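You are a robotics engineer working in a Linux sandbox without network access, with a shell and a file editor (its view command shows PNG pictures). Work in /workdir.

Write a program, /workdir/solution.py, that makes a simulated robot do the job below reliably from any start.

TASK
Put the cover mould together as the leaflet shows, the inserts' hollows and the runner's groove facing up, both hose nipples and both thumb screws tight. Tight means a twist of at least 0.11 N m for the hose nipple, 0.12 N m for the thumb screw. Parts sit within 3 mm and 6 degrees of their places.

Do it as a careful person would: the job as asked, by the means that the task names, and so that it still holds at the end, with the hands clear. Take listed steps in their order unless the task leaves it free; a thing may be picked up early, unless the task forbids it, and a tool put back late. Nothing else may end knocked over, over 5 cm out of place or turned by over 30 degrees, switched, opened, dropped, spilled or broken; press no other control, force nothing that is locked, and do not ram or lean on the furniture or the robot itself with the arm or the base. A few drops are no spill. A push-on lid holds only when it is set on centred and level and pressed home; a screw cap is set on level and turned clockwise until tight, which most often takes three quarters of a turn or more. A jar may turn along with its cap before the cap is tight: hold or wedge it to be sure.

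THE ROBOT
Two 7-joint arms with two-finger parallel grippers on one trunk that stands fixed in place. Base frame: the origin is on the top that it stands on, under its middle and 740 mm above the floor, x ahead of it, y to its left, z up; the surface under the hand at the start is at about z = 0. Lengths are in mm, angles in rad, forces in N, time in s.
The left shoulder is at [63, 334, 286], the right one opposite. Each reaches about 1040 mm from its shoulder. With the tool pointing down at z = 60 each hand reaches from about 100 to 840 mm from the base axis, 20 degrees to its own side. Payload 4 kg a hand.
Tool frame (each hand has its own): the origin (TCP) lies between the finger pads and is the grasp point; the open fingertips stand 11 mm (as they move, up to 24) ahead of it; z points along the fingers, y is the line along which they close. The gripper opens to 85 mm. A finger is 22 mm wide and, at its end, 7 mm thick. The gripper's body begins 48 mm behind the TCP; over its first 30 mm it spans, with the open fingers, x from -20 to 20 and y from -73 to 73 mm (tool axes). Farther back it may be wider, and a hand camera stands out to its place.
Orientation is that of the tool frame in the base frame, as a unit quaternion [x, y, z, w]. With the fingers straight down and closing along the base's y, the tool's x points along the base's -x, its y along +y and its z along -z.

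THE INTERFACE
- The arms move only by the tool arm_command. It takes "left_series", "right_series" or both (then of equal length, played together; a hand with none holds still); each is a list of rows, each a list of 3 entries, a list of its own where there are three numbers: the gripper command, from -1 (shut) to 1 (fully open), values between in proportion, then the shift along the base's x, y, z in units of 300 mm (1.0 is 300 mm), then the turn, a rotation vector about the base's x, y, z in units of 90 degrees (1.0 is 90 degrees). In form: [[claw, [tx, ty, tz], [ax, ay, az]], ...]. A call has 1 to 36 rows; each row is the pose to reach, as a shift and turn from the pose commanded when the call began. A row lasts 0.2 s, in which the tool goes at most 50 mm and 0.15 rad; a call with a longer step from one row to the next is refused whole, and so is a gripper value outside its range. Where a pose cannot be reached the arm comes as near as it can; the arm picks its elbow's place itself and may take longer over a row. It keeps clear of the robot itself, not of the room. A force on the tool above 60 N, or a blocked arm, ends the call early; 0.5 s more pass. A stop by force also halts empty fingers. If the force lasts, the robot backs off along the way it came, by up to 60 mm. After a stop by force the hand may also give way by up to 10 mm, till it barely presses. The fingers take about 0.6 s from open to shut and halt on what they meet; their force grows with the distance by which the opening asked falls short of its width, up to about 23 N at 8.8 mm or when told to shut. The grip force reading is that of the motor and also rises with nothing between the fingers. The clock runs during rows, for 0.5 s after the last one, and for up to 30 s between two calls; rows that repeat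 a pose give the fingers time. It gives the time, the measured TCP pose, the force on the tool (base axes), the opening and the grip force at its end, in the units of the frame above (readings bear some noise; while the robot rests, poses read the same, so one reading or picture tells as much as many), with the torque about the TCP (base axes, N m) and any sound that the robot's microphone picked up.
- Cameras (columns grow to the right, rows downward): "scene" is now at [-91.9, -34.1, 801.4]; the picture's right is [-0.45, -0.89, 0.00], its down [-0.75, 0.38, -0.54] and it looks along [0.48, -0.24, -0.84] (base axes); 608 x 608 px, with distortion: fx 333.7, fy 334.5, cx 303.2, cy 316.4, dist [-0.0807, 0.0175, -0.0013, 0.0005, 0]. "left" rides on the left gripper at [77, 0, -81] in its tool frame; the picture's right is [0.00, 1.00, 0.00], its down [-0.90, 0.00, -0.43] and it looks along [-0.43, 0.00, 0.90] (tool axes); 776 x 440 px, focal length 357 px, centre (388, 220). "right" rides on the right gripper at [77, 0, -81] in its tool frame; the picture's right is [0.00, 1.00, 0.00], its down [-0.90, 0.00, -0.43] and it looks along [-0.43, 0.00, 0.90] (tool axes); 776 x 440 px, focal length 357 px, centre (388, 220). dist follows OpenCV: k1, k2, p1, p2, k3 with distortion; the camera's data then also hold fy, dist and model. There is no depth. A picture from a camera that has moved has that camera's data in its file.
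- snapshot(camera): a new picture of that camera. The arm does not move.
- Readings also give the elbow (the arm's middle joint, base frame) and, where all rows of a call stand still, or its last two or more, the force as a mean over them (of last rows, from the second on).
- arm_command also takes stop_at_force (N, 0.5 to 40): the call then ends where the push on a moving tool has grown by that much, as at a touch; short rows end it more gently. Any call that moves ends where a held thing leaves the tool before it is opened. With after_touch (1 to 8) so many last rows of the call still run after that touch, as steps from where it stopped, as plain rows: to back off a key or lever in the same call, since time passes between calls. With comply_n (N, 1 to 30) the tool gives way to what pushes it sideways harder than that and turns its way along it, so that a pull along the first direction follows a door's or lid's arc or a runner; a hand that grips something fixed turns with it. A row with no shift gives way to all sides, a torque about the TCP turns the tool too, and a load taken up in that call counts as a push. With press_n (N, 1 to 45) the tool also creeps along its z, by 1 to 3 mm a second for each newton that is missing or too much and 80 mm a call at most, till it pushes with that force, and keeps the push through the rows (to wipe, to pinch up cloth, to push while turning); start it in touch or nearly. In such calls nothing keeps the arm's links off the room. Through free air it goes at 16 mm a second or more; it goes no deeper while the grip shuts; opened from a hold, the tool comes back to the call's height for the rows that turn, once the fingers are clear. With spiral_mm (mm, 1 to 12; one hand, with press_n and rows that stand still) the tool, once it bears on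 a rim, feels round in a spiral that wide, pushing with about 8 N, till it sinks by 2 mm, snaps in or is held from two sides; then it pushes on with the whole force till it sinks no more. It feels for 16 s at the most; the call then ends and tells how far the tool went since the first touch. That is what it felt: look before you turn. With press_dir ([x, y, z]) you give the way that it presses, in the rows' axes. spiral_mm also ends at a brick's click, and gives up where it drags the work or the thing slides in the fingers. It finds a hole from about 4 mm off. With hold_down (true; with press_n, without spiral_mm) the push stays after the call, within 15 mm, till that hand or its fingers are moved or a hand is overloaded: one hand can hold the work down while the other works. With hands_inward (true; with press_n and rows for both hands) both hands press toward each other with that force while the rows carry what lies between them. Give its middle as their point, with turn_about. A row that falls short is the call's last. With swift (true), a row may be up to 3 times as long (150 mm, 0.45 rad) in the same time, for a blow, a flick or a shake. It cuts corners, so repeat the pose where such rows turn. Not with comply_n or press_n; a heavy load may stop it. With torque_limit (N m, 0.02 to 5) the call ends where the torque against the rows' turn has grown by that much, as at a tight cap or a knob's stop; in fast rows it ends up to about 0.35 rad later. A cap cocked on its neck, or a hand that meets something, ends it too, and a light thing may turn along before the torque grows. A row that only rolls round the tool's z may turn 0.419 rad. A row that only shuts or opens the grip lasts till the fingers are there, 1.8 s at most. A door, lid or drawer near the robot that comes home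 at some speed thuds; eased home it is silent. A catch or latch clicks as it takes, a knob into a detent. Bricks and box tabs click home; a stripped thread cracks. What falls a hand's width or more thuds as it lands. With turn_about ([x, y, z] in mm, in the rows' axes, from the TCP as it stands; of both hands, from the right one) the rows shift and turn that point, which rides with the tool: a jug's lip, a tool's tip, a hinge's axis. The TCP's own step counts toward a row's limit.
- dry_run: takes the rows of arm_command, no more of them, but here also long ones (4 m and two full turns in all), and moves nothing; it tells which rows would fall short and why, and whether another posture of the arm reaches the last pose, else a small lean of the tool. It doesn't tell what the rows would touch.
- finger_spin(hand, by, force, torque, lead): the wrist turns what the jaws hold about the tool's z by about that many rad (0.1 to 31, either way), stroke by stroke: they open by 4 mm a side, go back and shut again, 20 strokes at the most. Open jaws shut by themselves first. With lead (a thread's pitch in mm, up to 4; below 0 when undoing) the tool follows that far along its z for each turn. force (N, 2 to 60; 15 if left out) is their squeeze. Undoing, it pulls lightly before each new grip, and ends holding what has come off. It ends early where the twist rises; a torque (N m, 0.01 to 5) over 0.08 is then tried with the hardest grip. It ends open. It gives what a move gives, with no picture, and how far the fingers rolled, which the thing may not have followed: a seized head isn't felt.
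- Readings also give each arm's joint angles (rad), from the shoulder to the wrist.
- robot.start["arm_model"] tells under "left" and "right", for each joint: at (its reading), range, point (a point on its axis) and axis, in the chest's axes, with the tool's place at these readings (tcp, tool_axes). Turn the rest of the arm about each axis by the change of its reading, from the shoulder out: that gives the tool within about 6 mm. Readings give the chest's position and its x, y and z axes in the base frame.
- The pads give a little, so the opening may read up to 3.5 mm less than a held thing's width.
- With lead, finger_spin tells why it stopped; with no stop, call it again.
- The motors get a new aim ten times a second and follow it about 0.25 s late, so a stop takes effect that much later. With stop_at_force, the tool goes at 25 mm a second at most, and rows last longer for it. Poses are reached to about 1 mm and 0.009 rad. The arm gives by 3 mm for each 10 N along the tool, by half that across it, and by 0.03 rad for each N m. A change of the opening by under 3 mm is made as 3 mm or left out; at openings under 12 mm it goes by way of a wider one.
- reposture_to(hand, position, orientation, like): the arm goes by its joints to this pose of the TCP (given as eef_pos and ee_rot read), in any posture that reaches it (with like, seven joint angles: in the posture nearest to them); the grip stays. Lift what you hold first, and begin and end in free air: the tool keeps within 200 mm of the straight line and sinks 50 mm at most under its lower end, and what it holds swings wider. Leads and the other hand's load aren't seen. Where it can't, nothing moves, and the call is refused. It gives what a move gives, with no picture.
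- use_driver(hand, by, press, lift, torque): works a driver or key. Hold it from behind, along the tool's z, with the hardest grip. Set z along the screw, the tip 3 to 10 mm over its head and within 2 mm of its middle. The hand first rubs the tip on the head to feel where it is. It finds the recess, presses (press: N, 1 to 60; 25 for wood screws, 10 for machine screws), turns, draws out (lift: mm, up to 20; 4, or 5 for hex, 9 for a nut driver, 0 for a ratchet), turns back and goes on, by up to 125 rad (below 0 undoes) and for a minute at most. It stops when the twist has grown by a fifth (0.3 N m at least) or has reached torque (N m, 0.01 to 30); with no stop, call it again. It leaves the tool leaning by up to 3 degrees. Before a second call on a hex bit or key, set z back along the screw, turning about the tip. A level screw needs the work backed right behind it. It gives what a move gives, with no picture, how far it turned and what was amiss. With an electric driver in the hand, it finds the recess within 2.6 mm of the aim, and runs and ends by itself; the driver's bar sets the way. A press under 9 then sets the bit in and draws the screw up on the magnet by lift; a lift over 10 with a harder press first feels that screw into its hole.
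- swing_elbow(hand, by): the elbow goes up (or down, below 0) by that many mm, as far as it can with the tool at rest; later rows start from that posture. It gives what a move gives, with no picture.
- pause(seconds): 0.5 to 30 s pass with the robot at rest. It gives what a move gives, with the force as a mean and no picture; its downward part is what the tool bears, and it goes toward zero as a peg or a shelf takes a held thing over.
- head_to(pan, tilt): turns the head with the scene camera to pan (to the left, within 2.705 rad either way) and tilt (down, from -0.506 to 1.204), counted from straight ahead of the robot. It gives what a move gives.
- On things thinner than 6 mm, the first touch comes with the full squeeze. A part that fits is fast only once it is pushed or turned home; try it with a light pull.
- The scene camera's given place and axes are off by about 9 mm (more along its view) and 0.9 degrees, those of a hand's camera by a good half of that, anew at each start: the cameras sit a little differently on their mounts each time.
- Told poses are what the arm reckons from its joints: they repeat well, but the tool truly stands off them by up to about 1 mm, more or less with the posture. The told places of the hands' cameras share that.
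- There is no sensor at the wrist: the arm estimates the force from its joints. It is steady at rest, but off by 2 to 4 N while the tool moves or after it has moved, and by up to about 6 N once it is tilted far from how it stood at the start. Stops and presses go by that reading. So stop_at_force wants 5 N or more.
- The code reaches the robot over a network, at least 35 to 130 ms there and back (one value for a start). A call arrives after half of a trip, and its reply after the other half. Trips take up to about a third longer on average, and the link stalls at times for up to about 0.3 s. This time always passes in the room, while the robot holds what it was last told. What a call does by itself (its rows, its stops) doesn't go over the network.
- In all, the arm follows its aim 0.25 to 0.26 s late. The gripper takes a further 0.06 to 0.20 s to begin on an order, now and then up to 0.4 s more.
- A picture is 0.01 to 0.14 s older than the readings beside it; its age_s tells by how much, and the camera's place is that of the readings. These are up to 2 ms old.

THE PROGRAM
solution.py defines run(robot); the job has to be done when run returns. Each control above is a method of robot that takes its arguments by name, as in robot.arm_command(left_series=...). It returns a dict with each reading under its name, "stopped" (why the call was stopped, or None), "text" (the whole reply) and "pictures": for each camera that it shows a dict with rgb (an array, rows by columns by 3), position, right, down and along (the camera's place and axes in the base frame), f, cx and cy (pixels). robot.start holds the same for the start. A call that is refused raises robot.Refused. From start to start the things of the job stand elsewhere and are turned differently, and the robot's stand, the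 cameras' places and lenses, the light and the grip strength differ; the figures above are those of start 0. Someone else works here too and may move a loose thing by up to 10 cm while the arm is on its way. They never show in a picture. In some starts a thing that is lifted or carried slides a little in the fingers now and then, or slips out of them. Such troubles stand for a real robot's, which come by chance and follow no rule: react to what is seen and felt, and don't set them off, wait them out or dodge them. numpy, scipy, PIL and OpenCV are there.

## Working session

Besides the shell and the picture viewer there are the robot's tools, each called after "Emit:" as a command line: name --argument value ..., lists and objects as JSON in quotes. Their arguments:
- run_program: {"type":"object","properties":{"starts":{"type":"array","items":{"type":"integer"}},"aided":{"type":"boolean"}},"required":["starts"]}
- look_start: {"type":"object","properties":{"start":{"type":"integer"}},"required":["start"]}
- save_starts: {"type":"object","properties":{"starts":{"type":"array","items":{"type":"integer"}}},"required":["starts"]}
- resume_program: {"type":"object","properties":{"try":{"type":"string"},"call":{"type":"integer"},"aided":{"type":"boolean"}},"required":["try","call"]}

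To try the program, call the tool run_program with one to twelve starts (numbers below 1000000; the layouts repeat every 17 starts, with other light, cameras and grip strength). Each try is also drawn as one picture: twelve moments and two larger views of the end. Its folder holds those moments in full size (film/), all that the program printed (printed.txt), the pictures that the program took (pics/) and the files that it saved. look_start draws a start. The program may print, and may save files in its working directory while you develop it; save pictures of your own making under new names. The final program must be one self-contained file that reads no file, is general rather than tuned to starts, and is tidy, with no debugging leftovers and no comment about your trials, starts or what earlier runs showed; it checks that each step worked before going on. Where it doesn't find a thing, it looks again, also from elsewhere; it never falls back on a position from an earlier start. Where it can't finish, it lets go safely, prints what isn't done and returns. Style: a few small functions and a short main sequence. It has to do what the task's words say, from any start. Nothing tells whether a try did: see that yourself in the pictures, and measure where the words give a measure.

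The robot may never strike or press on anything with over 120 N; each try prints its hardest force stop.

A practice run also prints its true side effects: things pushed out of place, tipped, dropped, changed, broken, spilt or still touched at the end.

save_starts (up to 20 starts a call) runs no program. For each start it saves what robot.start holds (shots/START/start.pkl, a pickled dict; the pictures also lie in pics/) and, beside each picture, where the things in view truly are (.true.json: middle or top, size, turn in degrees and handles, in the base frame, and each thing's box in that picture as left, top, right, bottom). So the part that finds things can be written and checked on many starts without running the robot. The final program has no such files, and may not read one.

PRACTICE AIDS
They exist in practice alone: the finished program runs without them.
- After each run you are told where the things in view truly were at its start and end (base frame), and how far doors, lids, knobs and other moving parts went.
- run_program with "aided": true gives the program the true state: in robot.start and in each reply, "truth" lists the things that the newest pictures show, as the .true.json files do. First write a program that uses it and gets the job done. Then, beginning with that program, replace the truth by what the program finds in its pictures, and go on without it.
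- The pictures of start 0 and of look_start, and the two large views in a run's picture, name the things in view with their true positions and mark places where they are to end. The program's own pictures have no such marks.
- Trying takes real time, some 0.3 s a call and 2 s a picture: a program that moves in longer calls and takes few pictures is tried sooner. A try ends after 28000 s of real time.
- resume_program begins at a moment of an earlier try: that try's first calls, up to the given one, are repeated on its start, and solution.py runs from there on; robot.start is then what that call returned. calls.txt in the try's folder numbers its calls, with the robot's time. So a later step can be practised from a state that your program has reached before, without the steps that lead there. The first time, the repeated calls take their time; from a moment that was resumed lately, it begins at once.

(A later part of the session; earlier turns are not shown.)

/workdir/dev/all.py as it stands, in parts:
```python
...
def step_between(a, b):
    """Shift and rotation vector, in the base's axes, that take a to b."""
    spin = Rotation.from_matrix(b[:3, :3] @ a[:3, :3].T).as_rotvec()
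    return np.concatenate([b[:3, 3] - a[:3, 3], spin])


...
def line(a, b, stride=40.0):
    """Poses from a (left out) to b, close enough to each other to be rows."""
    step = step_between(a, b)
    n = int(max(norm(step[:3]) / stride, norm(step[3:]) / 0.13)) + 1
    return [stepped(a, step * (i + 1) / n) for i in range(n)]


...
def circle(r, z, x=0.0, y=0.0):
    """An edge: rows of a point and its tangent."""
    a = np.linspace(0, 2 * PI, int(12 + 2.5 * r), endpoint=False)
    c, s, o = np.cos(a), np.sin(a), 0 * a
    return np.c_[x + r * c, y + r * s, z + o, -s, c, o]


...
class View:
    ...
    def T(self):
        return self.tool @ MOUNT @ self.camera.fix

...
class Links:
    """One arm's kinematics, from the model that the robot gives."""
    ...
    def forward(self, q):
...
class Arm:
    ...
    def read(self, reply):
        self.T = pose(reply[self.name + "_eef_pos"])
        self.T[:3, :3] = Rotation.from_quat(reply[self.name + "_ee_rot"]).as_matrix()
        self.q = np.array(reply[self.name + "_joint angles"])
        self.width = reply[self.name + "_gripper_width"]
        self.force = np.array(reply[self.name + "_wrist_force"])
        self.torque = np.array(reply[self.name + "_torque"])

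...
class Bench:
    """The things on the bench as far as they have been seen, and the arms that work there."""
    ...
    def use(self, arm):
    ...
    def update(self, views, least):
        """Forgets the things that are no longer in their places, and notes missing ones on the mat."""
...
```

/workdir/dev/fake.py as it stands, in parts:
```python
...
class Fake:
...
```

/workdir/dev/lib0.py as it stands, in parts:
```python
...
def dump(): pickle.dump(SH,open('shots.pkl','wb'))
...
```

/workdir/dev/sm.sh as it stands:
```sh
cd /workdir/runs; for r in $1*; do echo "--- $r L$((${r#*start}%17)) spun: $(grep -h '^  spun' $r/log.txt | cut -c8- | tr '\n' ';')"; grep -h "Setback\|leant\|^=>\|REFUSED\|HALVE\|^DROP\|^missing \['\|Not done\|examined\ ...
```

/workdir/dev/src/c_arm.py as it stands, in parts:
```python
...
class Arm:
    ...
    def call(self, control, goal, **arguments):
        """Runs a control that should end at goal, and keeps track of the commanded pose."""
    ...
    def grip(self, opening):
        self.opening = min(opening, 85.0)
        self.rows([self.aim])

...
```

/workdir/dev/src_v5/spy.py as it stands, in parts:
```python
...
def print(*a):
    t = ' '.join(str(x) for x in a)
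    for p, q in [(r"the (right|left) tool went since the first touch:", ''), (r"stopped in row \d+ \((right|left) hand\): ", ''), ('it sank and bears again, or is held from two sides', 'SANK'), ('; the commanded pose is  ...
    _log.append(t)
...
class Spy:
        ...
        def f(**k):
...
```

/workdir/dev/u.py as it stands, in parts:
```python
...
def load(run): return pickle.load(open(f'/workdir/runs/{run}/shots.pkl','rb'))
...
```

```bash
cd /workdir/dev; sh sm.sh 021; tail -40 ../runs/021_start60/log.txt | cut -c1-170
```

```text
--- 021_start60 L9 spun: 18.69 0.2;18.71 0.2;32.41 0.2;
1 HALVE 2 [-0.01 0.85 -0.79 2.46 0.95 1.23 2.69] [ 0.01 0 -0.21 2.32 1.61 0.3 0.61] # 537
1    #538 reposture_to  2.5s ['the right upper arm leant on something, up to 25 N', 'stopped (right hand): the arm was blocked (uppe
1 Setback: stopped (right hand): the arm was blocked (upper arm on something outside)
1    #540 reposture_to  2.1s ['the right upper arm leant on something, up to 42 N', 'stopped (right hand): the arm was blocked (uppe
1 Setback: stopped (right hand): the arm was blocked (upper arm on something outside)
1    #541 arm_command {} 2.6s ['the right upper arm leant on something, up to 12 N']
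1    #542 reposture_to  1.1s ['the right upper arm leant on something, up to 63 N', 'stopped (right hand): the arm was blocked (uppe
1 Setback: stopped (right hand): the arm was blocked (upper arm on something outside)
1    #543 arm_command {} 2.7s ['the right upper arm leant on something, up to 24 N']
1    #544 reposture_to  1.1s ['the right upper arm leant on something, up to 65 N', 'stopped (right hand): the arm was blocked (uppe
1 Setback: stopped (right hand): the arm was blocked (upper arm on something outside)
1    #545 arm_command {} 2.5s ['the right upper arm leant on something, up to 24 N']
1    #546 reposture_to  1.1s ['the right upper arm leant on something, up to 53 N', 'stopped (right hand): the arm was blocked (uppe
1 Setback: stopped (right hand): the arm was blocked (upper arm on something outside)
--- 021_start61 L10 spun: 18.69 0.2;19.06 0.2;38.17 0.2;32.1 0.2;
1 missing ['guide pillar'] [] # 56
1 Setback: stopped (right hand): the held thing left the tool
--- 021_start62 L11 spun: 18.69 0.2;18.69 0.2;31.91 0.2;32.15 0.2;
1 => hose nipple right [ 491.82 -282.7 10.17] -0.3 lean 2.14 w 22.2 # 213
1 => hose nipple right [158.85 39.41 9.06] 0.0 lean 2.14 w 22.2 # 246
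1 Setback: the held thing left the tool
1 => hose nipple left [413.04 171.96 10.17] -0.3 lean 1.00 w 22.2 # 314
2 Setback: stopped (right hand): the held thing left the tool
1   seek sprue bush None []
--- 021_start63 L12 spun: 18.69 0.2;18.69 0.2;32.19 0.2;31.91 0.2;
1 => thumb screw right [ 511.64 -309.98 15. ] -1.0 lean 2.34 w 18.2 # 549
1 HALVE 2 [ 0.55 0.35 -0.04 2.11 -2. -0.9 0.92] [ 0.61 0.44 -0.02 1.92 -1.15 -0.09 0.83] # 559
1 HALVE 2 [-0.68 0.65 -0.43 2.02 -0.72 0.86 2.43] [ 0.15 0.72 0 1.73 -0.29 1.45 -0.26] # 590
--- 021_start65 L14 spun: 18.71 0.2;18.69 0.2;34.59 0.2;41.98 0.125;
1 Setback: stopped (right hand): the held thing left the tool
1 Setback: the hose nipple is no longer where it was
1 => hose nipple left [ 205.99 -252.98 10.17] -0.3 lean 2.14 w 22.2 # 291
1   examined thumb screw [-1.09 -0.83 4.97 -1.56 0.19 0.06] 0.77 []
1   examined thumb screw [ 0.49 -0.03 5.19 0.04 -0.84 -0.18] 0.73 []
--- 021_start67 L16 spun: 18.68 0.2;18.69 0.2;32.06 0.2;31.91 0.2;
1 Setback: the grip on the cavity insert reads 0 mm
1 HALVE 2 [ 0.78 0.45 1.16 2.38 0.38 1.25 -2.42] [ 0.37 0.48 0.39 2.18 -0.17 1.27 0.01] # 488
1 HALVE 1 [ 0.78 0.45 1.16 2.38 0.38 1.25 -2.42] [ 0.57 0.47 0.77 2.28 0.11 1.26 -1.21] # 489
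1 HALVE 2 [ 0.35 0.48 0.37 2.18 -0.16 1.27 0 ] [-0.05 0.51 -0.4 1.98 -0.71 1.3 2.42] # 493
--- 021_start69 L1 spun: 18.69 0.2;18.69 0.2;32.08 0.2;31.91 0.2;
1 Setback: stopped (left hand): the held thing left the tool
1 => hose nipple right [ 420.16 -343.86 10.17] -0.3 lean 2.14 w 22.2 # 252
1 Setback: the held thing left the tool
1 => thumb screw right [ 194.22 -278.4 15. ] -1.0 lean 2.34 w 18.2 # 641
--- 021_start71 L3 spun: 20.04 0.2;20.04 0.2;42.47 0.125;41.7 0.125;
1 Setback: the hose nipple is no longer where it was
--- 021_start72 L4 spun: 18.68 0.2;18.87 0.2;32.55 0.2;34.65 0.2;
1 => cavity insert left [ 60.23 -228.8 15. ] 1.0 lean 0.30 w 20 # 134
1 Setback: the locating ring is no longer where it was
--- 021_start74 L6 spun: 18.69 0.2;18.69 0.2;31.91 0.2;32.1 0.2;
  pre [ 1.31 0.55 0 0 0 0 ] 0.62
HALVE 2 [-0.01 0.85 -0.79 2.46 0.95 1.23 2.69] [ 0.01 0 -0.21 2.32 1.61 0.3 0.61] # 537
   #538 reposture_to  2.5s ['the right upper arm leant on something, up to 25 N', 'stopped (right hand): the arm was blocked (upper arm on something outside)']
MISS [-153.61 -41.26 -36.28 -0.22 0.99 0.77] [-0.07 0.72 -0.69 2.42 0.94 1.08 2.78]
Setback: stopped (right hand): the arm was blocked (upper arm on something outside)
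TROUBLE [ 240.4 -397.7 81.2] 17.5 # 538
   #540 reposture_to  2.1s ['the right upper arm leant on something, up to 42 N', 'stopped (right hand): the arm was blocked (upper arm on something outside)']
MISS [-107.37 -190.6 -115.04 -0.64 0.8 0.52] [-0.15 0.56 -0.62 2.34 0.81 0.9 2.97]
Setback: stopped (right hand): the arm was blocked (upper arm on something outside)
TROUBLE [ 278.9 -363.5 83.8] 17.5 # 540
   #541 arm_command {} 2.6s ['the right upper arm leant on something, up to 12 N']
   #542 reposture_to  1.1s ['the right upper arm leant on something, up to 63 N', 'stopped (right hand): the arm was blocked (upper arm on something outside)']
MISS [-123.41 -318.42 -118.64 -0.8 0.57 0.21] [-0.15 0.56 -0.64 2.31 0.79 0.88 2.99]
Setback: stopped (right hand): the arm was blocked (upper arm on something outside)
TROUBLE [ 291.7 -348.4 83.7] 17.5 # 542
   #543 arm_command {} 2.7s ['the right upper arm leant on something, up to 24 N']
   #544 reposture_to  1.1s ['the right upper arm leant on something, up to 65 N', 'stopped (right hand): the arm was blocked (upper arm on something outside)']
MISS [-125.36 -292.79 -98.73 -0.77 0.51 0.4 ] [-0.15 0.56 -0.65 2.29 0.78 0.87 2.99]
Setback: stopped (right hand): the arm was blocked (upper arm on something outside)
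TROUBLE [ 304.3 -334. 83.5] 17.5 # 544
   #545 arm_command {} 2.5s ['the right upper arm leant on something, up to 24 N']
   #546 reposture_to  1.1s ['the right upper arm leant on something, up to 53 N', 'stopped (right hand): the arm was blocked (upper arm on something outside)']
MISS [-134.06 -268.51 -73.99 -0.75 0.47 0.62] [-0.16 0.55 -0.66 2.28 0.76 0.86 2.99]
Setback: stopped (right hand): the arm was blocked (upper arm on something outside)
TROUBLE [ 308.5 -326.1 83.8] 17.5 # 546
   #547 arm_command {} 2.6s ['the right upper arm leant on something, up to 15 N']
   #548 reposture_to  2.0s ['the right upper arm leant on something, up to 108 N', 'stopped (right hand): the arm was blocked (upper arm on something outside)']
MISS [-126.62 -261.49 -77.92 -0.73 0.44 0.6 ] [-0.1 0.53 -0.58 2.25 0.7 0.82 3.05]
Setback: stopped (right hand): the arm was blocked (upper arm on something outside)
TROUBLE [ 318.2 -312.6 84.4] 17.5 # 548
   #550 reposture_to  2.2s ['the right upper arm leant on something, up to 73 N', 'stopped (right hand): the arm was blocked (upper arm on something outside)']
MISS [-115.47 -166.02 -18.78 -0.55 0.36 0.92] [-0.12 0.58 -0.63 2.17 0.63 0.82 3.01]
Setback: stopped (right hand): the arm was blocked (upper arm on something outside)
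TROUBLE [ 339. -276.5 79.3] 17.5 # 550
   #552 reposture_to  2.1s ['the right upper arm leant on something, up to 49 N', 'stopped (right hand): the arm was blocked (upper arm on something outside)']
MISS [-121.65 -185.55 -65.23 -0.58 0.39 0.73] [-0.12 0.61 -0.65 2.09 0.57 0.81 2.98]
Setback: stopped (right hand): the arm was blocked (upper arm on something outside)
TROUBLE [ 359.6 -242. 78.9] 17.5 # 552
Not done: a thumb screw is not in its place.
robot time 1386.9 calls 552 pictures 87 cpu 157
```

```bash
cd /workdir/dev; grep -n "^==" ../runs/021_start60/log.txt | tail -2; cat > w5.py <<'EOF'
from h import *
run=sys.argv[1]; b=Bench(Fake(int(run.split('start')[1])%17,S)); st=pickle.load(open(f'/workdir/runs/{run}/start.pkl','rb'))
for a in b.arms: a.links=Links(st['arm_model'][a.name],st['chest position'])
for n,c,k,r in pickle.load(open(f'/workdir/runs/{run}/calls.pkl','rb')):
    if int(sys.argv[2])<=n<=int(sys.argv[3]):
        a=b.arms['left_series' in k or k.get('hand')=='left']; a.read(r)
        print(n,a.name[0],c[:3],'t%.1f'%r['t'],a.T[:3,3].round(),'z',a.T[:3,2],'q',a.q,'elb',np.round(r[a.name+'_elbow']),(r['stopped'] or '')[-30:])
        if 'like' in k and abs(k['like']-a.q).max()>.03: print('          wanted',np.round(k['position']),'like',np.array(k['like']),'elb',a.links.forward(np.array(k['like']))[1][3].round())
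EOF
python3 w5.py 021_start60 525 553
```

```text
171:== thumb screw right [ 371.52 -271.29 15. ] 1.0 lean 0.00 w 18.2 # 462
186:== thumb screw right [ 208.84 -424.98 15. ] 1.0 lean 0.80 w 18.2 # 527
525 r arm t1332.1 [300. -42. 102.] z [ 0.  0. -1.] q [ 0.46  0.53 -0.57  2.03  0.44  0.7   0.73] elb [ 251. -242.  650.] 
526 r arm t1333.3 [300. -41. 151.] z [ 0.  0. -1.] q [ 0.4   0.44 -0.64  1.97  0.35  0.84  0.81] elb [ 225. -267.  668.] 
528 r arm t1337.4 [300. -41. 150.] z [ 0.  0. -1.] q [ 0.4   0.45 -0.64  1.96  0.35  0.84  0.81] elb [ 226. -266.  667.] 
529 r rep t1342.7 [ 296. -280.  105.] z [ 0.03 -0.48 -0.88] q [ 0.1   0.61 -0.84  2.29  0.87  1.09  2.38] elb [ 296. -314.  634.] 
530 r rep t1344.9 [ 207. -411.   96.] z [-0.21 -0.69 -0.7 ] q [-0.02  0.83 -0.81  2.49  0.93  1.22  2.69] elb [ 366. -343.  574.] 
531 r arm t1346.1 [ 214. -409.   88.] z [-0.21 -0.69 -0.7 ] q [-0.02  0.85 -0.79  2.46  0.95  1.22  2.69] elb [ 374. -342.  566.] 
533 r arm t1349.0 [ 214. -407.   41.] z [-0.21 -0.69 -0.7 ] q [ 0.05  1.02 -0.69  2.46  1.1   1.16  2.54] elb [ 415. -320.  511.] 
534 r arm t1350.2 [ 215. -407.   41.] z [-0.21 -0.69 -0.7 ] q [ 0.05  1.02 -0.69  2.46  1.1   1.16  2.54] elb [ 415. -320.  511.] 
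535 r arm t1351.4 [ 215. -407.   89.] z [-0.21 -0.69 -0.7 ] q [-0.01  0.85 -0.79  2.46  0.94  1.23  2.69] elb [ 374. -342.  566.] 
536 r arm t1354.1 [ 215. -407.   88.] z [-0.21 -0.69 -0.7 ] q [-0.01  0.85 -0.79  2.46  0.95  1.23  2.69] elb [ 374. -341.  565.] 
538 r rep t1356.6 [ 240. -398.   81.] z [-0.21 -0.59 -0.78] q [-0.07  0.72 -0.69  2.42  0.94  1.08  2.78] elb [ 335. -357.  604.] d pose is now the measured one
          wanted [ 394. -356.  117.] like [-0.    0.43 -0.5   2.39  1.28  0.76  1.65] elb [ 231. -336.  670.]
539 r arm t1359.2 [ 240. -398.   81.] z [-0.21 -0.59 -0.78] q [-0.07  0.72 -0.69  2.42  0.94  1.08  2.77] elb [ 335. -357.  604.] 
540 r rep t1361.3 [ 279. -364.   84.] z [-0.17 -0.4  -0.9 ] q [-0.15  0.56 -0.62  2.34  0.81  0.9   2.97] elb [ 277. -370.  644.] d pose is now the measured one
          wanted [ 386. -173.  199.] like [0.64 0.02 0.01 2.46 1.06 0.25 1.89] elb [  70. -329.  707.]
541 r arm t1363.9 [ 279. -364.   84.] z [-0.17 -0.4  -0.9 ] q [-0.15  0.56 -0.62  2.34  0.81  0.9   2.97] elb [ 277. -370.  644.] 
542 r rep t1365.0 [ 292. -348.   84.] z [-0.15 -0.37 -0.92] q [-0.15  0.56 -0.64  2.31  0.79  0.88  2.99] elb [ 276. -370.  645.] d pose is now the measured one
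          wanted [415. -30. 202.] like [ 0.06  0.29 -0.74  2.19  0.91  0.22  2.3 ] elb [ 178. -330.  690.]
543 r arm t1367.7 [ 291. -349.   83.] z [-0.15 -0.37 -0.92] q [-0.15  0.56 -0.64  2.32  0.79  0.88  2.99] elb [ 276. -370.  645.] 
544 r rep t1368.8 [ 304. -334.   84.] z [-0.13 -0.33 -0.93] q [-0.15  0.56 -0.65  2.29  0.78  0.87  2.99] elb [ 275. -371.  646.] d pose is now the measured one
          wanted [430. -41. 182.] like [ 0.05  0.35 -0.68  2.19  0.92  0.19  2.17] elb [ 201. -329.  682.]
545 r arm t1371.3 [ 304. -334.   83.] z [-0.13 -0.33 -0.93] q [-0.15  0.56 -0.65  2.29  0.78  0.87  2.99] elb [ 275. -370.  645.] 
546 r rep t1372.4 [ 308. -326.   84.] z [-0.13 -0.31 -0.94] q [-0.16  0.55 -0.66  2.28  0.76  0.86  2.99] elb [ 274. -371.  646.] d pose is now the measured one
          wanted [443. -58. 158.] like [ 0.05  0.41 -0.62  2.18  0.92  0.16  2.02] elb [ 224. -328.  673.]
547 r arm t1375.0 [ 308. -326.   83.] z [-0.13 -0.32 -0.94] q [-0.16  0.56 -0.66  2.28  0.76  0.86  2.99] elb [ 274. -371.  646.] 
548 r rep t1377.0 [ 318. -313.   84.] z [-0.11 -0.28 -0.95] q [-0.1   0.53 -0.58  2.25  0.7   0.82  3.05] elb [ 267. -357.  651.] d pose is now the measured one
          wanted [445. -51. 162.] like [ 0.05  0.41 -0.63  2.17  0.91  0.15  2.02] elb [ 224. -328.  673.]
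549 r arm t1379.8 [ 318. -313.   84.] z [-0.11 -0.28 -0.95] q [-0.1   0.53 -0.58  2.25  0.7   0.82  3.05] elb [ 267. -357.  651.] 
550 r rep t1382.0 [ 339. -276.   79.] z [-0.13 -0.2  -0.97] q [-0.12  0.58 -0.63  2.17  0.63  0.82  3.01] elb [ 284. -363.  641.] d pose is now the measured one
          wanted [ 454. -110.   98.] like [ 0.08  0.51 -0.43  2.21  0.9   0.08  1.75] elb [ 264. -320.  654.]
551 r arm t1384.8 [ 339. -277.   79.] z [-0.13 -0.2  -0.97] q [-0.12  0.58 -0.63  2.17  0.63  0.82  3.01] elb [ 284. -364.  641.] 
552 r rep t1386.9 [ 360. -242.   79.] z [-0.13 -0.12 -0.98] q [-0.12  0.61 -0.65  2.09  0.57  0.81  2.98] elb [ 294. -364.  634.] d pose is now the measured one
          wanted [481. -56. 144.] like [ 0.07  0.49 -0.53  2.12  0.84  0.1   1.88] elb [ 254. -322.  659.]
```

```bash
cd /workdir/runs/021_start60; ls film; python3 -c "
from PIL import Image
im=Image.open('film.png'); print(im.size); im.thumbnail((1500,1500)); im.save('/workdir/view/f.png')"
```

```text
00_0s.png
01_58s.png
02_94s.png
03_165s.png
04_232s.png
05_348s.png
06_433s.png
07_608s.png
08_859s.png
09_1116s.png
10_1244s.png
11_1387s.png
(1280, 1000)
```

```bash
cd /workdir/dev; cat > w6.py <<'EOF'
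from h import *
import glob,os,re
def feats(L,a,b):
    Ts=[L.forward(q)[0] for q in np.linspace(a,b,21)]; g=np.array([T[2,:3] for T in Ts]); P=np.array([T[:3,3] for T in Ts])
    ang=lambda u,v:np.arccos(np.clip(u@v,-1,1)); st=step_between(Ts[0],Ts[-1])
    d=P[-1]-P[0]; s=((P-P[0])@d/(d@d+1e-9)).clip(0,1)
    return dict(dq=abs(b-a).max(),dq6=abs(b-a)[:6].max(),dist=norm(d),len=norm(np.diff(P,axis=0),axis=1).sum(),rot=norm(st[3:]),end=ang(g[-1],g[0]),tilt=ang(g,g[0]).max(),off=(ang(g,g[0])+ang(g,g[-1])-ang(g[-1],g[0])).max()/2,dev=norm(P-P[0]-s[:,None]*d,axis=1).max(),sink=min(P[0,2],P[-1,2])-P[:,2].min(),lean=ang(g[0],[0,0,-1]),q1=min(abs(a[1]),abs(b[1])),q5=min(abs(a[5]),abs(b[5])))
out=[];ref=[]
for d in sorted(glob.glob('/workdir/runs/01[79]*')+glob.glob('/workdir/runs/02[1-9]*')):
    if not os.path.exists(d+'/start.pkl'): continue
    st=pickle.load(open(d+'/start.pkl','rb')); Ls={h:Links(st['arm_model'][h],st['chest position']) for h in('left','right')}
    C=pickle.load(open(d+'/calls.pkl','rb'))
    for (n0,c0,k0,r0),(n,c,k,r) in zip(C,C[1:]):
        if c=='reposture_to' and not r['stopped']:
            h=k['hand']; f=feats(Ls[h],np.array(r0[h+'_joint angles']),np.array(r[h+'_joint angles']))
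            f.update(t=r['t']-r0['t'],load=r0[h+'_gripper_force']>10,run=d[14:],n=n,miss=abs(np.array(k['like'])-r[h+'_joint angles']).max()); out.append(f)
    for m in re.finditer(r'HALVE \d \[(.*?)\] \[(.*?)\]',open(d+'/log.txt').read()):
        ref.append(feats(Ls['right'],*[np.array(x.split(),float) for x in m.groups()]))
ref.append(feats(Ls['right'],np.array([0,.74,-.82,2.27,-.57,.47,2.21]),np.array([.58,.78,0,1.72,-.92,1.09,-.73])))
ref.append(feats(Ls['left'],np.array([0.95,1.06,-0.84,1.43,0.55,1.76,2.76]),np.array([1.39,0.67,0,2.01,0.72,1.11,0.43])))
pickle.dump((out,ref),open('/tmp/rep.pkl','wb'))
EOF
OMP_NUM_THREADS=1 python3 w6.py; cat > w7.py <<'EOF'
import pickle,numpy as np
import matplotlib; matplotlib.use('Agg'); import matplotlib.pyplot as plt
out,ref=pickle.load(open('/tmp/rep.pkl','rb'))
F=lambda f:' '.join('%s %.2f'%(k,v) if isinstance(v,float) and abs(v)<9 else '%s %s'%(k,v if not isinstance(v,float) else round(v)) for k,v in f.items())
for f in ref: print('REF',F(f))
fig,ax=plt.subplots(1,3,figsize=(15,5))
for a,k in zip(ax,('dq','len','dq6')):
    a.scatter([f[k] for f in out],[f['t'] for f in out],c=['r' if f['load'] and f['lean']>.4 else 'b' if f['load'] else '.7' for f in out],s=6); a.set_xlabel(k)
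plt.tight_layout(); plt.savefig('/workdir/view/p.png',dpi=95); print(len(out))
EOF
python3 w7.py
```

```text
Traceback (most recent call last):
  File "/workdir/dev/w7.py", line 2, in <module>
    import matplotlib; matplotlib.use('Agg'); import matplotlib.pyplot as plt
    ^^^^^^^^^^^^^^^^^
ModuleNotFoundError: No module named 'matplotlib'
```

```bash
cd /workdir/dev; cat > w7.py <<'EOF'
import pickle,numpy as np,cv2
out,ref=pickle.load(open('/tmp/rep.pkl','rb'))
F=lambda f:' '.join('%s %.2f'%(k,v) if isinstance(v,float) and abs(v)<9 else '%s %s'%(k,v if not isinstance(v,float) else round(v)) for k,v in f.items())
for f in ref: print('REF',F(f))
im=np.full((500,1400,3),255,'u1')
for i,(k,s) in enumerate((('dq',110),('len',.9))):
    for t in range(0,13,2): cv2.line(im,(0,490-t*40),(1400,490-t*40),(230,230,230))
    for f in sorted(out,key=lambda f:f['load']+(f['load'] and f['lean']>.4)): cv2.circle(im,(int(i*700+10+f[k]*s),int(490-f['t']*40)),2,(0,0,255) if f['load'] and f['lean']>.4 else (255,0,0) if f['load'] else (170,170,170),-1)
cv2.imwrite('/workdir/view/p.png',im); print(len(out))
EOF
python3 w7.py
```

```text
REF dq 2.08 dq6 0.93 dist 372 len 414 rot 2.61 end 1.57 tilt 1.57 off 0.31 dev 78 sink 8.95 lean 0.80 q1 0.00 q5 0.30
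REF dq 0.85 dq6 0.85 dist 327 len 351 rot 1.15 end 0.19 tilt 0.20 off 0.02 dev 54 sink 0.00 lean 0.80 q1 0.35 q5 0.09
REF dq 2.69 dq6 0.83 dist 135 len 147 rot 2.27 end 1.60 tilt 1.60 off 0.27 dev 25 sink 10 lean 0.80 q1 0.65 q5 0.86
REF dq 2.43 dq6 0.77 dist 222 len 226 rot 2.69 end 1.74 tilt 1.74 off 0.22 dev 19 sink 0.00 lean 1.00 q1 0.45 q5 1.25
REF dq 1.21 dq6 0.39 dist 105 len 106 rot 1.33 end 1.10 tilt 1.10 off 0.01 dev 4.11 sink 0.00 lean 1.00 q1 0.45 q5 1.25
REF dq 2.42 dq6 0.77 dist 269 len 278 rot 2.78 end 1.75 tilt 1.75 off 0.27 dev 30 sink 1.48 lean 0.75 q1 0.48 q5 1.27
REF dq 2.94 dq6 0.82 dist 169 len 173 rot 3.12 end 1.57 tilt 1.57 off 0.27 dev 16 sink 16 lean 0.77 q1 0.74 q5 0.47
REF dq 2.33 dq6 0.84 dist 154 len 165 rot 2.56 end 1.58 tilt 1.58 off 0.25 dev 25 sink 24 lean 0.78 q1 0.67 q5 1.11
3009
```

View /workdir/view/p.png

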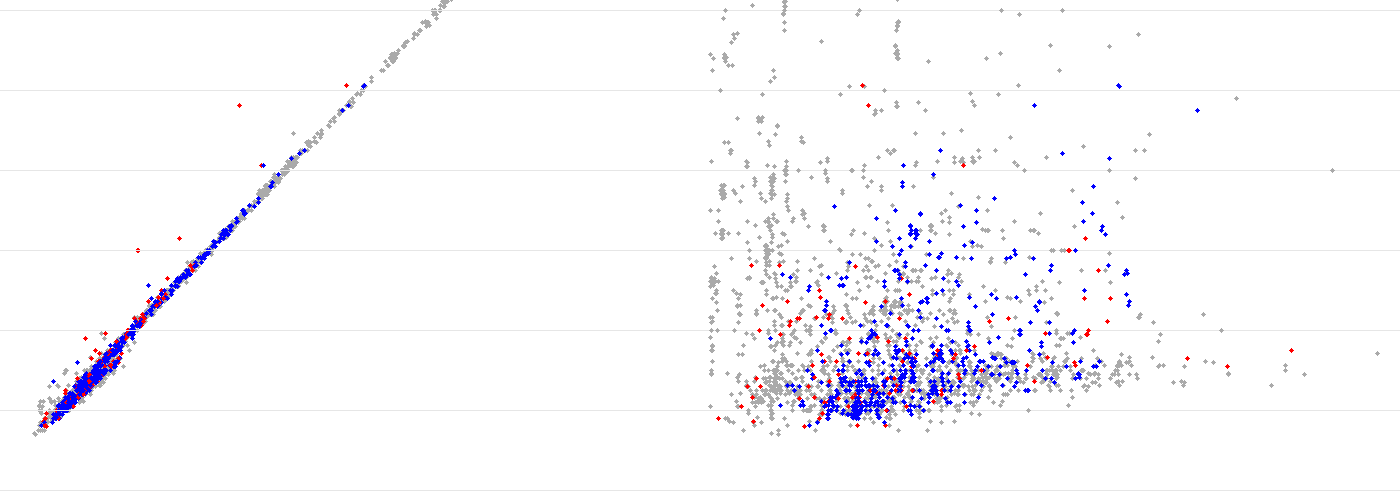

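```bash
cd /workdir/dev; cat > w8.py <<'EOF'
import pickle,numpy as np
out,ref=pickle.load(open('/tmp/rep.pkl','rb'))
F=lambda f:' '.join('%s %.2f'%(k,v) if isinstance(v,float) and abs(v)<9 else '%s %s'%(k,v if not isinstance(v,float) else round(v)) for k,v in f.items() if k not in('len','load','miss','t'))
p=np.polyfit([f['dq'] for f in out],[f['t'] for f in out],1); print(p)
for f in out: f['x']=float(f['t']-np.polyval(p,f['dq']))
for f in sorted(out,key=lambda f:-f['x'])[:14]: print('L' if f['load'] else '-',F(f))
print()
for f in sorted([f for f in out if f['load'] and f['x']<.5],key=lambda f:-f['tilt'])[:10]: print(F(f))
print()
for f in sorted([f for f in out if f['load'] and f['x']<.5],key=lambda f:-f['off'])[:5]: print(F(f))
EOF
python3 w8.py
```

```text
[2.91260222 0.69122018]
L dq 2.08 dq6 0.93 dist 143 rot 2.20 end 1.19 tilt 1.21 off 0.23 dev 43 sink 9 lean 0.88 q1 0.82 q5 1.33 run 019_start41 n 297 x 2.84
L dq 1.16 dq6 0.98 dist 378 rot 2.35 end 1.46 tilt 1.46 off 0.16 dev 54 sink 0.00 lean 0.80 q1 0.56 q5 1.19 run 021_start69 n 650 x 1.93
L dq 1.17 dq6 0.96 dist 380 rot 2.31 end 1.45 tilt 1.45 off 0.16 dev 54 sink 0.00 lean 0.80 q1 0.55 q5 1.19 run 019_start52 n 635 x 1.91
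L dq 1.54 dq6 0.62 dist 403 rot 2.24 end 0.60 tilt 0.62 off 0.18 dev 46 sink 0.00 lean 0.60 q1 0.90 q5 1.38 run 017_start40 n 238 x 1.13
L dq 0.69 dq6 0.69 dist 211 rot 1.12 end 0.20 tilt 0.20 off 0.03 dev 22 sink 5.13 lean 0.60 q1 0.62 q5 0.26 run 017_start43 n 597 x 1.10
L dq 0.39 dq6 0.39 dist 277 rot 0.38 end 0.38 tilt 0.38 off 0.00 dev 10 sink 0.00 lean 0.39 q1 0.90 q5 0.98 run 017_start40 n 239 x 0.87
- dq 0.36 dq6 0.36 dist 194 rot 0.59 end 0.00 tilt 0.01 off 0.00 dev 18 sink 0.00 lean 0.00 q1 0.03 q5 0.87 run 021_start67 n 691 x 0.85
- dq 0.51 dq6 0.51 dist 64 rot 1.25 end 0.44 tilt 0.44 off 0.00 dev 14 sink 1.97 lean 0.44 q1 0.00 q5 0.87 run 019_start49 n 620 x 0.83
- dq 0.51 dq6 0.51 dist 65 rot 1.25 end 0.44 tilt 0.44 off 0.00 dev 14 sink 1.79 lean 0.44 q1 0.01 q5 0.88 run 019_start42 n 141 x 0.82
- dq 0.83 dq6 0.83 dist 378 rot 1.69 end 0.01 tilt 0.01 off 0.00 dev 56 sink 0.00 lean 0.00 q1 0.30 q5 0.60 run 019_start52 n 471 x 0.79
- dq 0.50 dq6 0.50 dist 66 rot 1.25 end 0.44 tilt 0.44 off 0.00 dev 13 sink 1.55 lean 0.44 q1 0.00 q5 0.87 run 019_start42 n 757 x 0.76
L dq 2.29 dq6 0.71 dist 279 rot 2.29 end 0.87 tilt 0.88 off 0.16 dev 17 sink 1.32 lean 0.60 q1 0.40 q5 0.74 run 021_start60 n 228 x 0.74
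L dq 1.26 dq6 0.53 dist 147 rot 1.36 end 0.00 tilt 0.00 off 0.00 dev 4.37 sink 0.00 lean 0.00 q1 0.52 q5 0.76 run 019_start47 n 488 x 0.74
- dq 2.57 dq6 0.51 dist 52 rot 2.52 end 0.66 tilt 0.66 off 0.14 dev 7.74 sink 0.00 lean 0.22 q1 0.10 q5 1.06 run 019_start49 n 208 x 0.71

dq 3.06 dq6 0.75 dist 138 rot 2.25 end 1.53 tilt 1.53 off 0.29 dev 40 sink 0.00 lean 0.73 q1 0.68 q5 0.74 run 019_start52 n 664 x 0.49
dq 1.65 dq6 0.95 dist 157 rot 1.52 end 1.33 tilt 1.33 off 0.07 dev 16 sink 0.00 lean 0.76 q1 0.74 q5 1.22 run 017_start40 n 122 x 0.09
dq 1.26 dq6 0.64 dist 192 rot 1.79 end 1.30 tilt 1.30 off 0.10 dev 15 sink 0.00 lean 0.78 q1 0.43 q5 1.56 run 019_start52 n 270 x 0.34
dq 1.68 dq6 0.94 dist 75 rot 1.49 end 1.29 tilt 1.29 off 0.06 dev 8.32 sink 1.70 lean 0.77 q1 0.71 q5 1.09 run 017_start40 n 121 x 0.02
dq 1.43 dq6 0.90 dist 205 rot 1.49 end 1.29 tilt 1.29 off 0.06 dev 23 sink 0.00 lean 0.48 q1 0.97 q5 1.48 run 017_start40 n 288 x 0.44
dq 1.64 dq6 0.96 dist 45 rot 1.47 end 1.28 tilt 1.28 off 0.06 dev 4.24 sink 0.00 lean 0.80 q1 0.69 q5 0.95 run 017_start40 n 120 x 0.13
dq 1.13 dq6 0.71 dist 316 rot 1.53 end 1.21 tilt 1.21 off 0.05 dev 43 sink 9 lean 1.00 q1 0.35 q5 1.07 run 019_start50 n 501 x 0.31
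dq 1.40 dq6 0.89 dist 251 rot 1.21 end 1.21 tilt 1.21 off 0.05 dev 25 sink 0.00 lean 0.30 q1 0.29 q5 1.16 run 019_start50 n 506 x 0.22
dq 1.22 dq6 0.37 dist 146 rot 1.42 end 1.20 tilt 1.20 off 0.02 dev 8.20 sink 0.00 lean 0.79 q1 0.50 q5 1.28 run 021_start67 n 495 x 0.05
dq 0.91 dq6 0.91 dist 300 rot 1.31 end 1.15 tilt 1.15 off 0.00 dev 34 sink 0.00 lean 0.15 q1 0.25 q5 1.01 run 017_start37 n 180 x -0.24

dq 3.06 dq6 0.75 dist 138 rot 2.25 end 1.53 tilt 1.53 off 0.29 dev 40 sink 0.00 lean 0.73 q1 0.68 q5 0.74 run 019_start52 n 664 x 0.49
dq 1.66 dq6 0.70 dist 418 rot 2.49 end 0.49 tilt 0.57 off 0.22 dev 45 sink 0.00 lean 0.60 q1 0.60 q5 1.14 run 021_start74 n 195 x -0.01
dq 2.37 dq6 0.82 dist 415 rot 2.22 end 0.01 tilt 0.22 off 0.21 dev 43 sink 12 lean 0.30 q1 0.24 q5 0.75 run 017_start31 n 731 x 0.02
dq 3.03 dq6 1.02 dist 517 rot 2.49 end 0.00 tilt 0.20 off 0.20 dev 71 sink 6.07 lean 0.20 q1 0.57 q5 0.65 run 019_start47 n 255 x -0.01
dq 1.38 dq6 0.99 dist 409 rot 1.95 end 0.00 tilt 0.20 off 0.20 dev 34 sink 27 lean 0.60 q1 0.17 q5 0.62 run 019_start36 n 488 x 0.10
```

```bash
cd /workdir/dev; cat > w9.py <<'EOF'
exec(open('w6.py').read().split('out=[]')[0])
for d in sorted(glob.glob('/workdir/runs/0[12]*')):
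    if not os.path.exists(d+'/start.pkl'): continue
    st=pickle.load(open(d+'/start.pkl','rb')); Ls={h:Links(st['arm_model'][h],st['chest position']) for h in('left','right')}
    C=pickle.load(open(d+'/calls.pkl','rb'))
    for (n0,c0,k0,r0),(n,c,k,r) in zip(C,C[1:]):
        if c=='reposture_to' and r['stopped'] and r0[k['hand']+'_gripper_force']>10:
            h=k['hand']; a=np.array(r0[h+'_joint angles']); m=np.array(r[h+'_joint angles']); b=np.array(k['like']); f=feats(Ls[h],a,b)
            s=(m-a)@(b-a)/((b-a)@(b-a)); T=[Ls[h].forward(q)[0] for q in(a,m,b)]
            print(d[14:],n,'s %.2f'%s,'dev',m-a-s*(b-a),'lean %.2f end %.2f off %.2f'%(f['lean'],f['end'],f['off']))
            if '60' in d: print('      went',step_between(T[0],T[1]),'want',step_between(T[0],T[2]),'g',T[0][2,:3],T[1][2,:3],T[2][2,:3])
EOF
python3 w9.py
```

```text
013_start31 299 s 0.65 dev [ 0.01  0.    0.03  0.01  0.02 -0.04  0.01] lean 0.00 end 0.00 off 0.04
019_start36 343 s 0.69 dev [ 0.01 -0.    0.02  0.   -0.   -0.   -0.01] lean 0.00 end 0.00 off 0.00
019_start41 173 s 0.57 dev [-0.   -0.    0.    0.   -0.01  0.   -0.  ] lean 0.00 end 0.00 off 0.00
019_start41 531 s 0.17 dev [ 0.    0.    0.01 -0.   -0.    0.    0.  ] lean 0.01 end 0.01 off 0.00
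021_start60 538 s 0.04 dev [-0.06 -0.11  0.09 -0.04 -0.02 -0.13  0.13] lean 0.80 end 1.14 off 0.03
      went [25.3   9.28 -7.1   0.1  -0.11 -0.13] want [179.01  50.71  29.06   0.33  -1.13  -0.85] g [ 0.72 -0.   -0.7 ] [ 0.62 -0.07 -0.78] [-0.25 -0.44 -0.86]
021_start60 540 s 0.02 dev [-0.1  -0.15  0.06 -0.07 -0.13 -0.17  0.22] lean 0.67 end 1.24 off 0.07
      went [38.27 33.97  2.67  0.19 -0.12 -0.13] want [145.87 224.43 117.57   0.84  -0.93  -0.6 ] g [ 0.62 -0.07 -0.78] [ 0.42 -0.08 -0.9 ] [-0.54 -0.08 -0.84]
021_start60 542 s 0.00 dev [-0.   -0.   -0.02 -0.03 -0.02 -0.01  0.02] lean 0.45 end 1.03 off 0.02
      went [13.62 15.44 -0.31  0.04 -0.02  0.  ] want [136.44 333.38 118.4    0.83  -0.6   -0.21] g [ 0.42 -0.08 -0.9 ] [ 0.39 -0.08 -0.92] [-0.55  0.02 -0.84]
021_start60 544 s 0.01 dev [-0.   -0.   -0.01 -0.03 -0.02 -0.01  0.01] lean 0.40 end 0.96 off 0.03
      went [12.44 14.86  0.13  0.03 -0.02 -0.01] want [137.96 307.55  98.91   0.81  -0.54  -0.42] g [ 0.39 -0.08 -0.92] [ 0.35 -0.08 -0.93] [-0.51  0.13 -0.85]
021_start60 546 s 0.00 dev [-0.   -0.   -0.01 -0.01 -0.01 -0.01  0.  ] lean 0.37 end 0.89 off 0.04
      went [ 4.02  8.1   0.86  0.02 -0.01 -0.01] want [138.4  276.45  74.82   0.76  -0.48  -0.62] g [ 0.35 -0.08 -0.93] [ 0.33 -0.08 -0.94] [-0.45  0.23 -0.86]
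021_start60 548 s -0.01 dev [ 0.06 -0.03  0.07 -0.03 -0.07 -0.05  0.05] lean 0.35 end 0.88 off 0.04
      went [10.84 14.37  1.5   0.03 -0.02 -0.01] want [137.55 275.6   79.08   0.76  -0.47  -0.62] g [ 0.33 -0.08 -0.94] [ 0.3  -0.07 -0.95] [-0.46  0.24 -0.86]
021_start60 550 s 0.01 dev [-0.02  0.05 -0.04 -0.09 -0.07  0.01 -0.02] lean 0.31 end 0.71 off 0.07
      went [20.63 36.36 -5.25  0.08 -0.01 -0.11] want [136.33 202.39  13.34   0.64  -0.38  -1.02] g [ 0.3  -0.07 -0.95] [ 0.23 -0.03 -0.97] [-0.28  0.31 -0.91]
021_start60 552 s 0.01 dev [ 0.    0.03 -0.02 -0.07 -0.06  0.   -0.01] lean 0.24 end 0.75 off 0.05
      went [20.19 34.39 -0.65  0.07 -0.02 -0.08] want [142.25 220.09  64.71   0.66  -0.41  -0.8 ] g [ 0.23 -0.03 -0.97] [ 0.17  0.   -0.98] [-0.38  0.36 -0.85]
021_start61 390 s 0.48 dev [ 0.  0.  0. -0.  0.  0.  0.] lean 0.00 end 0.00 off 0.00
021_start62 608 s 0.75 dev [-0.   -0.   -0.01  0.    0.01  0.   -0.01] lean 0.00 end 0.00 off 0.00
021_start65 120 s 0.49 dev [ 0. -0.  0. -0. -0.  0.  0.] lean 0.00 end 0.00 off 0.00
021_start69 158 s 0.26 dev [ 0.01  0.   -0.   -0.01  0.01  0.01 -0.02] lean 0.01 end 0.01 off 0.00
```

```bash
cd /workdir/dev; cat > w8b.py <<'EOF'
import pickle,numpy as np
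np.set_printoptions(precision=2,suppress=True,linewidth=200)
out,ref=pickle.load(open('/tmp/rep.pkl','rb'))
print(np.percentile([f['miss'] for f in out],[50,90,99,99.5,100]))
for f in sorted(out,key=lambda f:-f['miss'])[:22]:
    C={c[0]:c for c in pickle.load(open('/workdir/runs/%s/calls.pkl'%f['run'],'rb'))}; n,c,k,r=C[f['n']]
    print('L' if f['load'] else '-',f['run'],n,'x %.1f'%(f['t']-.69-2.91*f['dq']),np.array(k['like']),np.array(r[k['hand']+'_joint angles'])-k['like'])
st=pickle.load(open('/workdir/runs/021_start60/start.pkl','rb')); print(np.array(st['arm_model']['right']['range']).T)
EOF
python3 w8b.py
```

```text
[0.02 0.07 0.26 0.32 0.58]
- 017_start37 58 x -0.1 [ 0.91  0.   -0.    2.23 -0.22  1.31  2.73] [-0.58  0.02 -0.58 -0.01  0.01 -0.   -0.  ]
- 019_start34 684 x 0.1 [-1.74  0.02 -0.8   2.38  0.16  0.94 -2.7 ] [ 0.55 -0.02  0.55  0.01 -0.02  0.    0.02]
- 019_start34 10 x 0.0 [ 0.24 -0.58  0.12  1.4  -0.22  1.41  0.65] [-0.5   0.03 -0.01 -0.   -0.37  0.14  0.32]
- 019_start42 10 x 0.1 [-0.04 -0.56  0.14  1.3  -0.22  1.43  0.99] [-0.5   0.04  0.01 -0.   -0.39  0.14  0.31]
- 019_start42 757 x 0.8 [ 0.07 -0.02 -0.    2.28 -0.    0.87  2.29] [-0.44  0.01 -0.43 -0.01 -0.   -0.    0.01]
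- 021_start60 220 x 0.1 [ 0.62  0.    0.42  2.27  0.08  1.   -1.76] [-0.43  0.01 -0.43 -0.02 -0.    0.   -0.  ]
- 019_start49 620 x 0.8 [ 0.07 -0.02 -0.    2.28 -0.    0.87  2.29] [-0.42  0.01 -0.42 -0.01  0.    0.    0.  ]
- 021_start74 67 x -0.1 [ 0.17  0.02 -0.    2.21 -0.24  1.3   2.69] [-0.38  0.01 -0.39 -0.01  0.01 -0.   -0.01]
- 019_start42 761 x -0.0 [ 0.04  0.02 -0.    2.25  0.    0.87 -0.04] [-0.35  0.01 -0.36 -0.01  0.01  0.   -0.01]
- 019_start49 624 x -0.0 [ 0.04  0.02 -0.    2.25  0.    0.87 -0.04] [-0.34  0.01 -0.35 -0.01  0.01  0.   -0.01]
- 017_start33 461 x 0.4 [ 1.01  0.02 -0.    2.25  0.    0.87  2.13] [-0.33  0.01 -0.34 -0.01  0.01  0.   -0.02]
- 021_start67 682 x 0.5 [ 1.01  0.02 -0.    2.25 -0.    0.87  2.13] [-0.33  0.01 -0.34 -0.01  0.01  0.   -0.01]
- 019_start34 358 x 0.1 [ 1.24 -0.01 -0.    2.47  0.62  0.82 -2.09] [-0.33  0.01 -0.33 -0.01 -0.   -0.01  0.  ]
- 017_start37 302 x 0.6 [ 0.05  0.   -0.1   1.3  -0.38  1.19  0.66] [-0.32  0.01 -0.33 -0.    0.01 -0.01 -0.  ]
- 019_start42 58 x 0.0 [ 0.56 -0.   -0.    2.23 -0.49  1.07  2.07] [-0.33  0.01 -0.33 -0.01  0.   -0.    0.  ]
- 019_start42 141 x 0.8 [ 0.07 -0.02 -0.    2.28 -0.    0.87  2.29] [-0.32  0.01 -0.32 -0.01 -0.    0.    0.01]
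- 019_start49 58 x 0.0 [ 0.56 -0.   -0.    2.23 -0.49  1.07  2.07] [-0.32  0.01 -0.31 -0.01  0.   -0.    0.  ]
- 021_start67 691 x 0.9 [ 0.27 -0.02 -0.01  2.03  0.    1.13 -0.09] [ 0.31 -0.01  0.3   0.01  0.01  0.   -0.01]
- 019_start50 57 x -0.1 [-0.21  0.04 -0.    2.32  0.1   1.22  0.16] [ 0.3  -0.01  0.3   0.01 -0.01  0.    0.01]
- 019_start50 317 x 0.4 [-0.51  0.02 -0.02  1.83  0.01  1.28 -0.1 ] [ 0.28 -0.01  0.3   0.01 -0.01  0.    0.02]
- 017_start37 690 x 0.1 [-1.74  0.04 -0.    2.41 -0.45  0.98  2.44] [ 0.28 -0.01  0.29  0.   -0.    0.01  0.02]
- 021_start71 681 x 0.1 [-1.74  0.04 -0.    2.41 -0.45  0.98  2.44] [ 0.28 -0.01  0.29  0.01 -0.01  0.01  0.01]
[[-3.05 -2.2  -3.05  0.03 -3.05 -2.04 -3.05]
 [ 3.05  2.2   3.05  2.53  3.05  2.04  3.05]]
```

```bash
cd /workdir/dev; cat src/a_shapes.py src/b_view.py src/c_arm.py | sed '/#D$/d' > /workdir/solution.py; cat >> /workdir/solution.py <<'EOF'

def run(robot):
    np.set_printoptions(precision=2, suppress=True)
    a = Arm(robot, 'right'); a.opening = 0; t = [robot.start['t']]
    def go(q):
        T = a.links.forward(q)[0]; dq = abs(q - a.q).max()
        try: r = a.call("reposture_to", T, hand='right', position=T[:3, 3].tolist(), like=q.tolist(), orientation=Rotation.from_matrix(T[:3, :3]).as_quat().tolist())
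        except Refusal as e: return 'REF'
        x = r['t'] - t[0] - .69 - 2.91 * dq; t[0] = r['t']
        return '%.1f' % x + ('/%.2f' % abs(q - a.q).max()) * int(abs(q - a.q).max() > .06) + 'STOP' * bool(r['stopped']) + 'LEANT' * ('leant' in r['text'])
    def steps(b, n, tag): print(tag, *[go(q) for q in np.linspace(a.q, b, n + 1)[1:]], a.T[:3, 3].round(), a.width)
    A = a.q.copy(); B = np.array([0.01, 0, -0.21, 2.32, 1.61, 0.3, 0.61]); print(A)
    steps(B, 8, 'short')
    up = np.array([.35, -.0, 0, -.45, 0, 0, 0])
    steps(B + up, 2, 'up')
    for n in (1, 2, 3):
        steps(A + up, n, 'back%d' % n); steps(A + up, 6, ' '); steps(B + up, n, 'forth%d' % n); steps(B + up, 6, ' ')
    steps(A + up, 6, ' ')
    for d in (1, 2, 3):
        steps(A + up - (0, 0, 0, 0, 0, 0, d), 1, 'roll%d' % d); steps(A + up, 4, ' ')
    a.grip(40); t[0] = robot.pause(seconds=.5)['t']
    steps(B + up, 1, 'empty'); steps(A + up, 1, 'empty')
EOF
sed -n 534,539p ../runs/021_start60/calls.txt
```

```text
534 1350.2 s arm_command
535 1351.4 s arm_command
536 1354.1 s arm_command
537 1356.6 s reposture_to
538 1359.2 s arm_command
539 1361.3 s reposture_to
```

Emit:
resume_program --try "021_start60" --call 536

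```text
start 60: the program ran to its end; ended at 1501 s after 83 calls; force stops 0; side effects: none; picture: runs/022_start60/film.png
truly, at the start (base frame, mm): runner bar middle [210.0, 344.0, 15.0], turned 147.0 degrees; cavity insert middle [259.0, 254.0, 15.0], turned 103.0 degrees; cavity insert middle [448.0, 141.0, 15.0], turned 9.0 degrees; cavity insert middle [176.0, 35.0, 15.0], turned 98.0 degrees; cavity insert middle [579.0, 267.0, 15.0], turned -149.0 degrees; guide pillar middle [310.0, -213.0, 34.0], turned -90.0 degrees; guide pillar middle [310.0, -263.0, 34.0], turned -90.0 degrees; guide pillar middle [310.0, -313.0, 34.0], turned -90.0 degrees; guide pillar middle [310.0, -363.0, 34.0], turned -90.0 degrees; top plate middle [456.0, -1.0, 10.0], turned -92.0 degrees; guide bush middle [435.0, -284.0, 9.0], turned 84.0 degrees; guide bush middle [202.0, -93.0, 9.0], turned -49.0 degrees; guide bush middle [528.0, -301.0, 9.0], turned -34.0 degrees; guide bush middle [393.0, -217.0, 9.0], turned -38.0 degrees; sprue bush middle [540.0, -353.0, 15.0], turned 35.0 degrees; locating ring middle [469.0, -207.0, 5.0], turned -75.0 degrees
truly, at the end (base frame, mm): cavity insert middle [281.0, 27.0, 27.0], turned -90.0 degrees; cavity insert middle [319.0, 27.0, 27.0], turned 90.0 degrees; guide pillar middle [254.0, -98.0, 42.0], turned -60.0 degrees; guide pillar middle [254.0, 58.0, 42.0], turned -105.0 degrees; guide pillar middle [346.0, 58.0, 42.0], turned 76.0 degrees; top plate middle [300.0, -20.0, 52.0], turned -91.0 degrees; guide bush middle [254.0, 58.0, 51.0], turned 75.0 degrees; guide bush middle [347.0, 58.0, 51.0], turned -148.0 degrees; guide bush middle [345.0, -98.0, 51.0], turned 107.0 degrees; guide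 bush middle [253.0, -98.0, 51.0], turned -1.0 degrees; sprue bush middle [300.0, -20.0, 57.0], turned 101.0 degrees; locating ring middle [300.0, -20.0, 67.0], turned -91.0 degrees; hose nipple middle [300.0, -141.0, 43.0], turned -77.0 degrees; hose nipple middle [300.0, 101.0, 43.0], turned 67.0 degrees; thumb screw middle [346.0, -234.0, 15.0], turned -142.0 degrees; thumb screw middle [300.0, -41.0, 73.0], turned 103.0 degrees
[-0.01  0.85 -0.79  2.46  0.95  1.23  2.69]
short 0.2 0.1 0.1 0.0 0.1 0.0 0.2 0.1/0.09 [ 515. -320.  294.] 17.5
up 0.8/0.12 -0.1/0.25 [598. -92. 530.] 17.5
back1 REF [598. -92. 530.] 17.5
  0.9 0.1 0.1 0.2 0.0 0.1 [ 338. -181.   62.] 17.5
forth1 REF [ 338. -181.   62.] 17.5
  0.3 -0.0 0.8 0.1 0.1/0.06 0.1/0.12 [598. -93. 530.] 17.5
back2 0.3 0.5 [ 339. -180.   61.] 17.5
  0.1 0.1 -0.0 0.1 0.1 0.1 [ 338. -180.   61.] 17.5
forth2 0.4 0.4/0.07 [598. -92. 530.] 17.5
  0.2 0.0 0.0 0.2 -0.1 -0.1/0.07 [598. -92. 530.] 17.5
back3 0.1 0.9 0.1 [ 339. -180.   62.] 17.5
  0.1 0.1 0.1 0.1 0.0 0.1 [ 339. -180.   62.] 17.5
forth3 0.1 0.1 0.1/0.12 [599. -92. 531.] 17.5
  0.3 -0.0 -0.1/0.06 -0.0/0.08 -0.2/0.10 -0.2/0.12 [599. -92. 531.] 17.5
  0.1 0.2 0.1 0.0 0.1 0.0 [ 338. -180.   62.] 17.5
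roll1 0.1 [ 339. -180.   62.] 17.5
  0.1 0.1 0.1 -0.0 [ 339. -180.   62.] 17.5
roll2 0.0 [ 339. -180.   62.] 17.5
  0.1 0.1 0.1 0.1 [ 339. -180.   62.] 17.5
roll3 REF [ 339. -180.   62.] 17.5
  0.2 -0.0 0.1 0.1 [ 339. -180.   62.] 17.5
empty 0.1/0.08 [598. -92. 531.] 40.3
empty -0.0 [ 339. -180.   61.] 40.3
```

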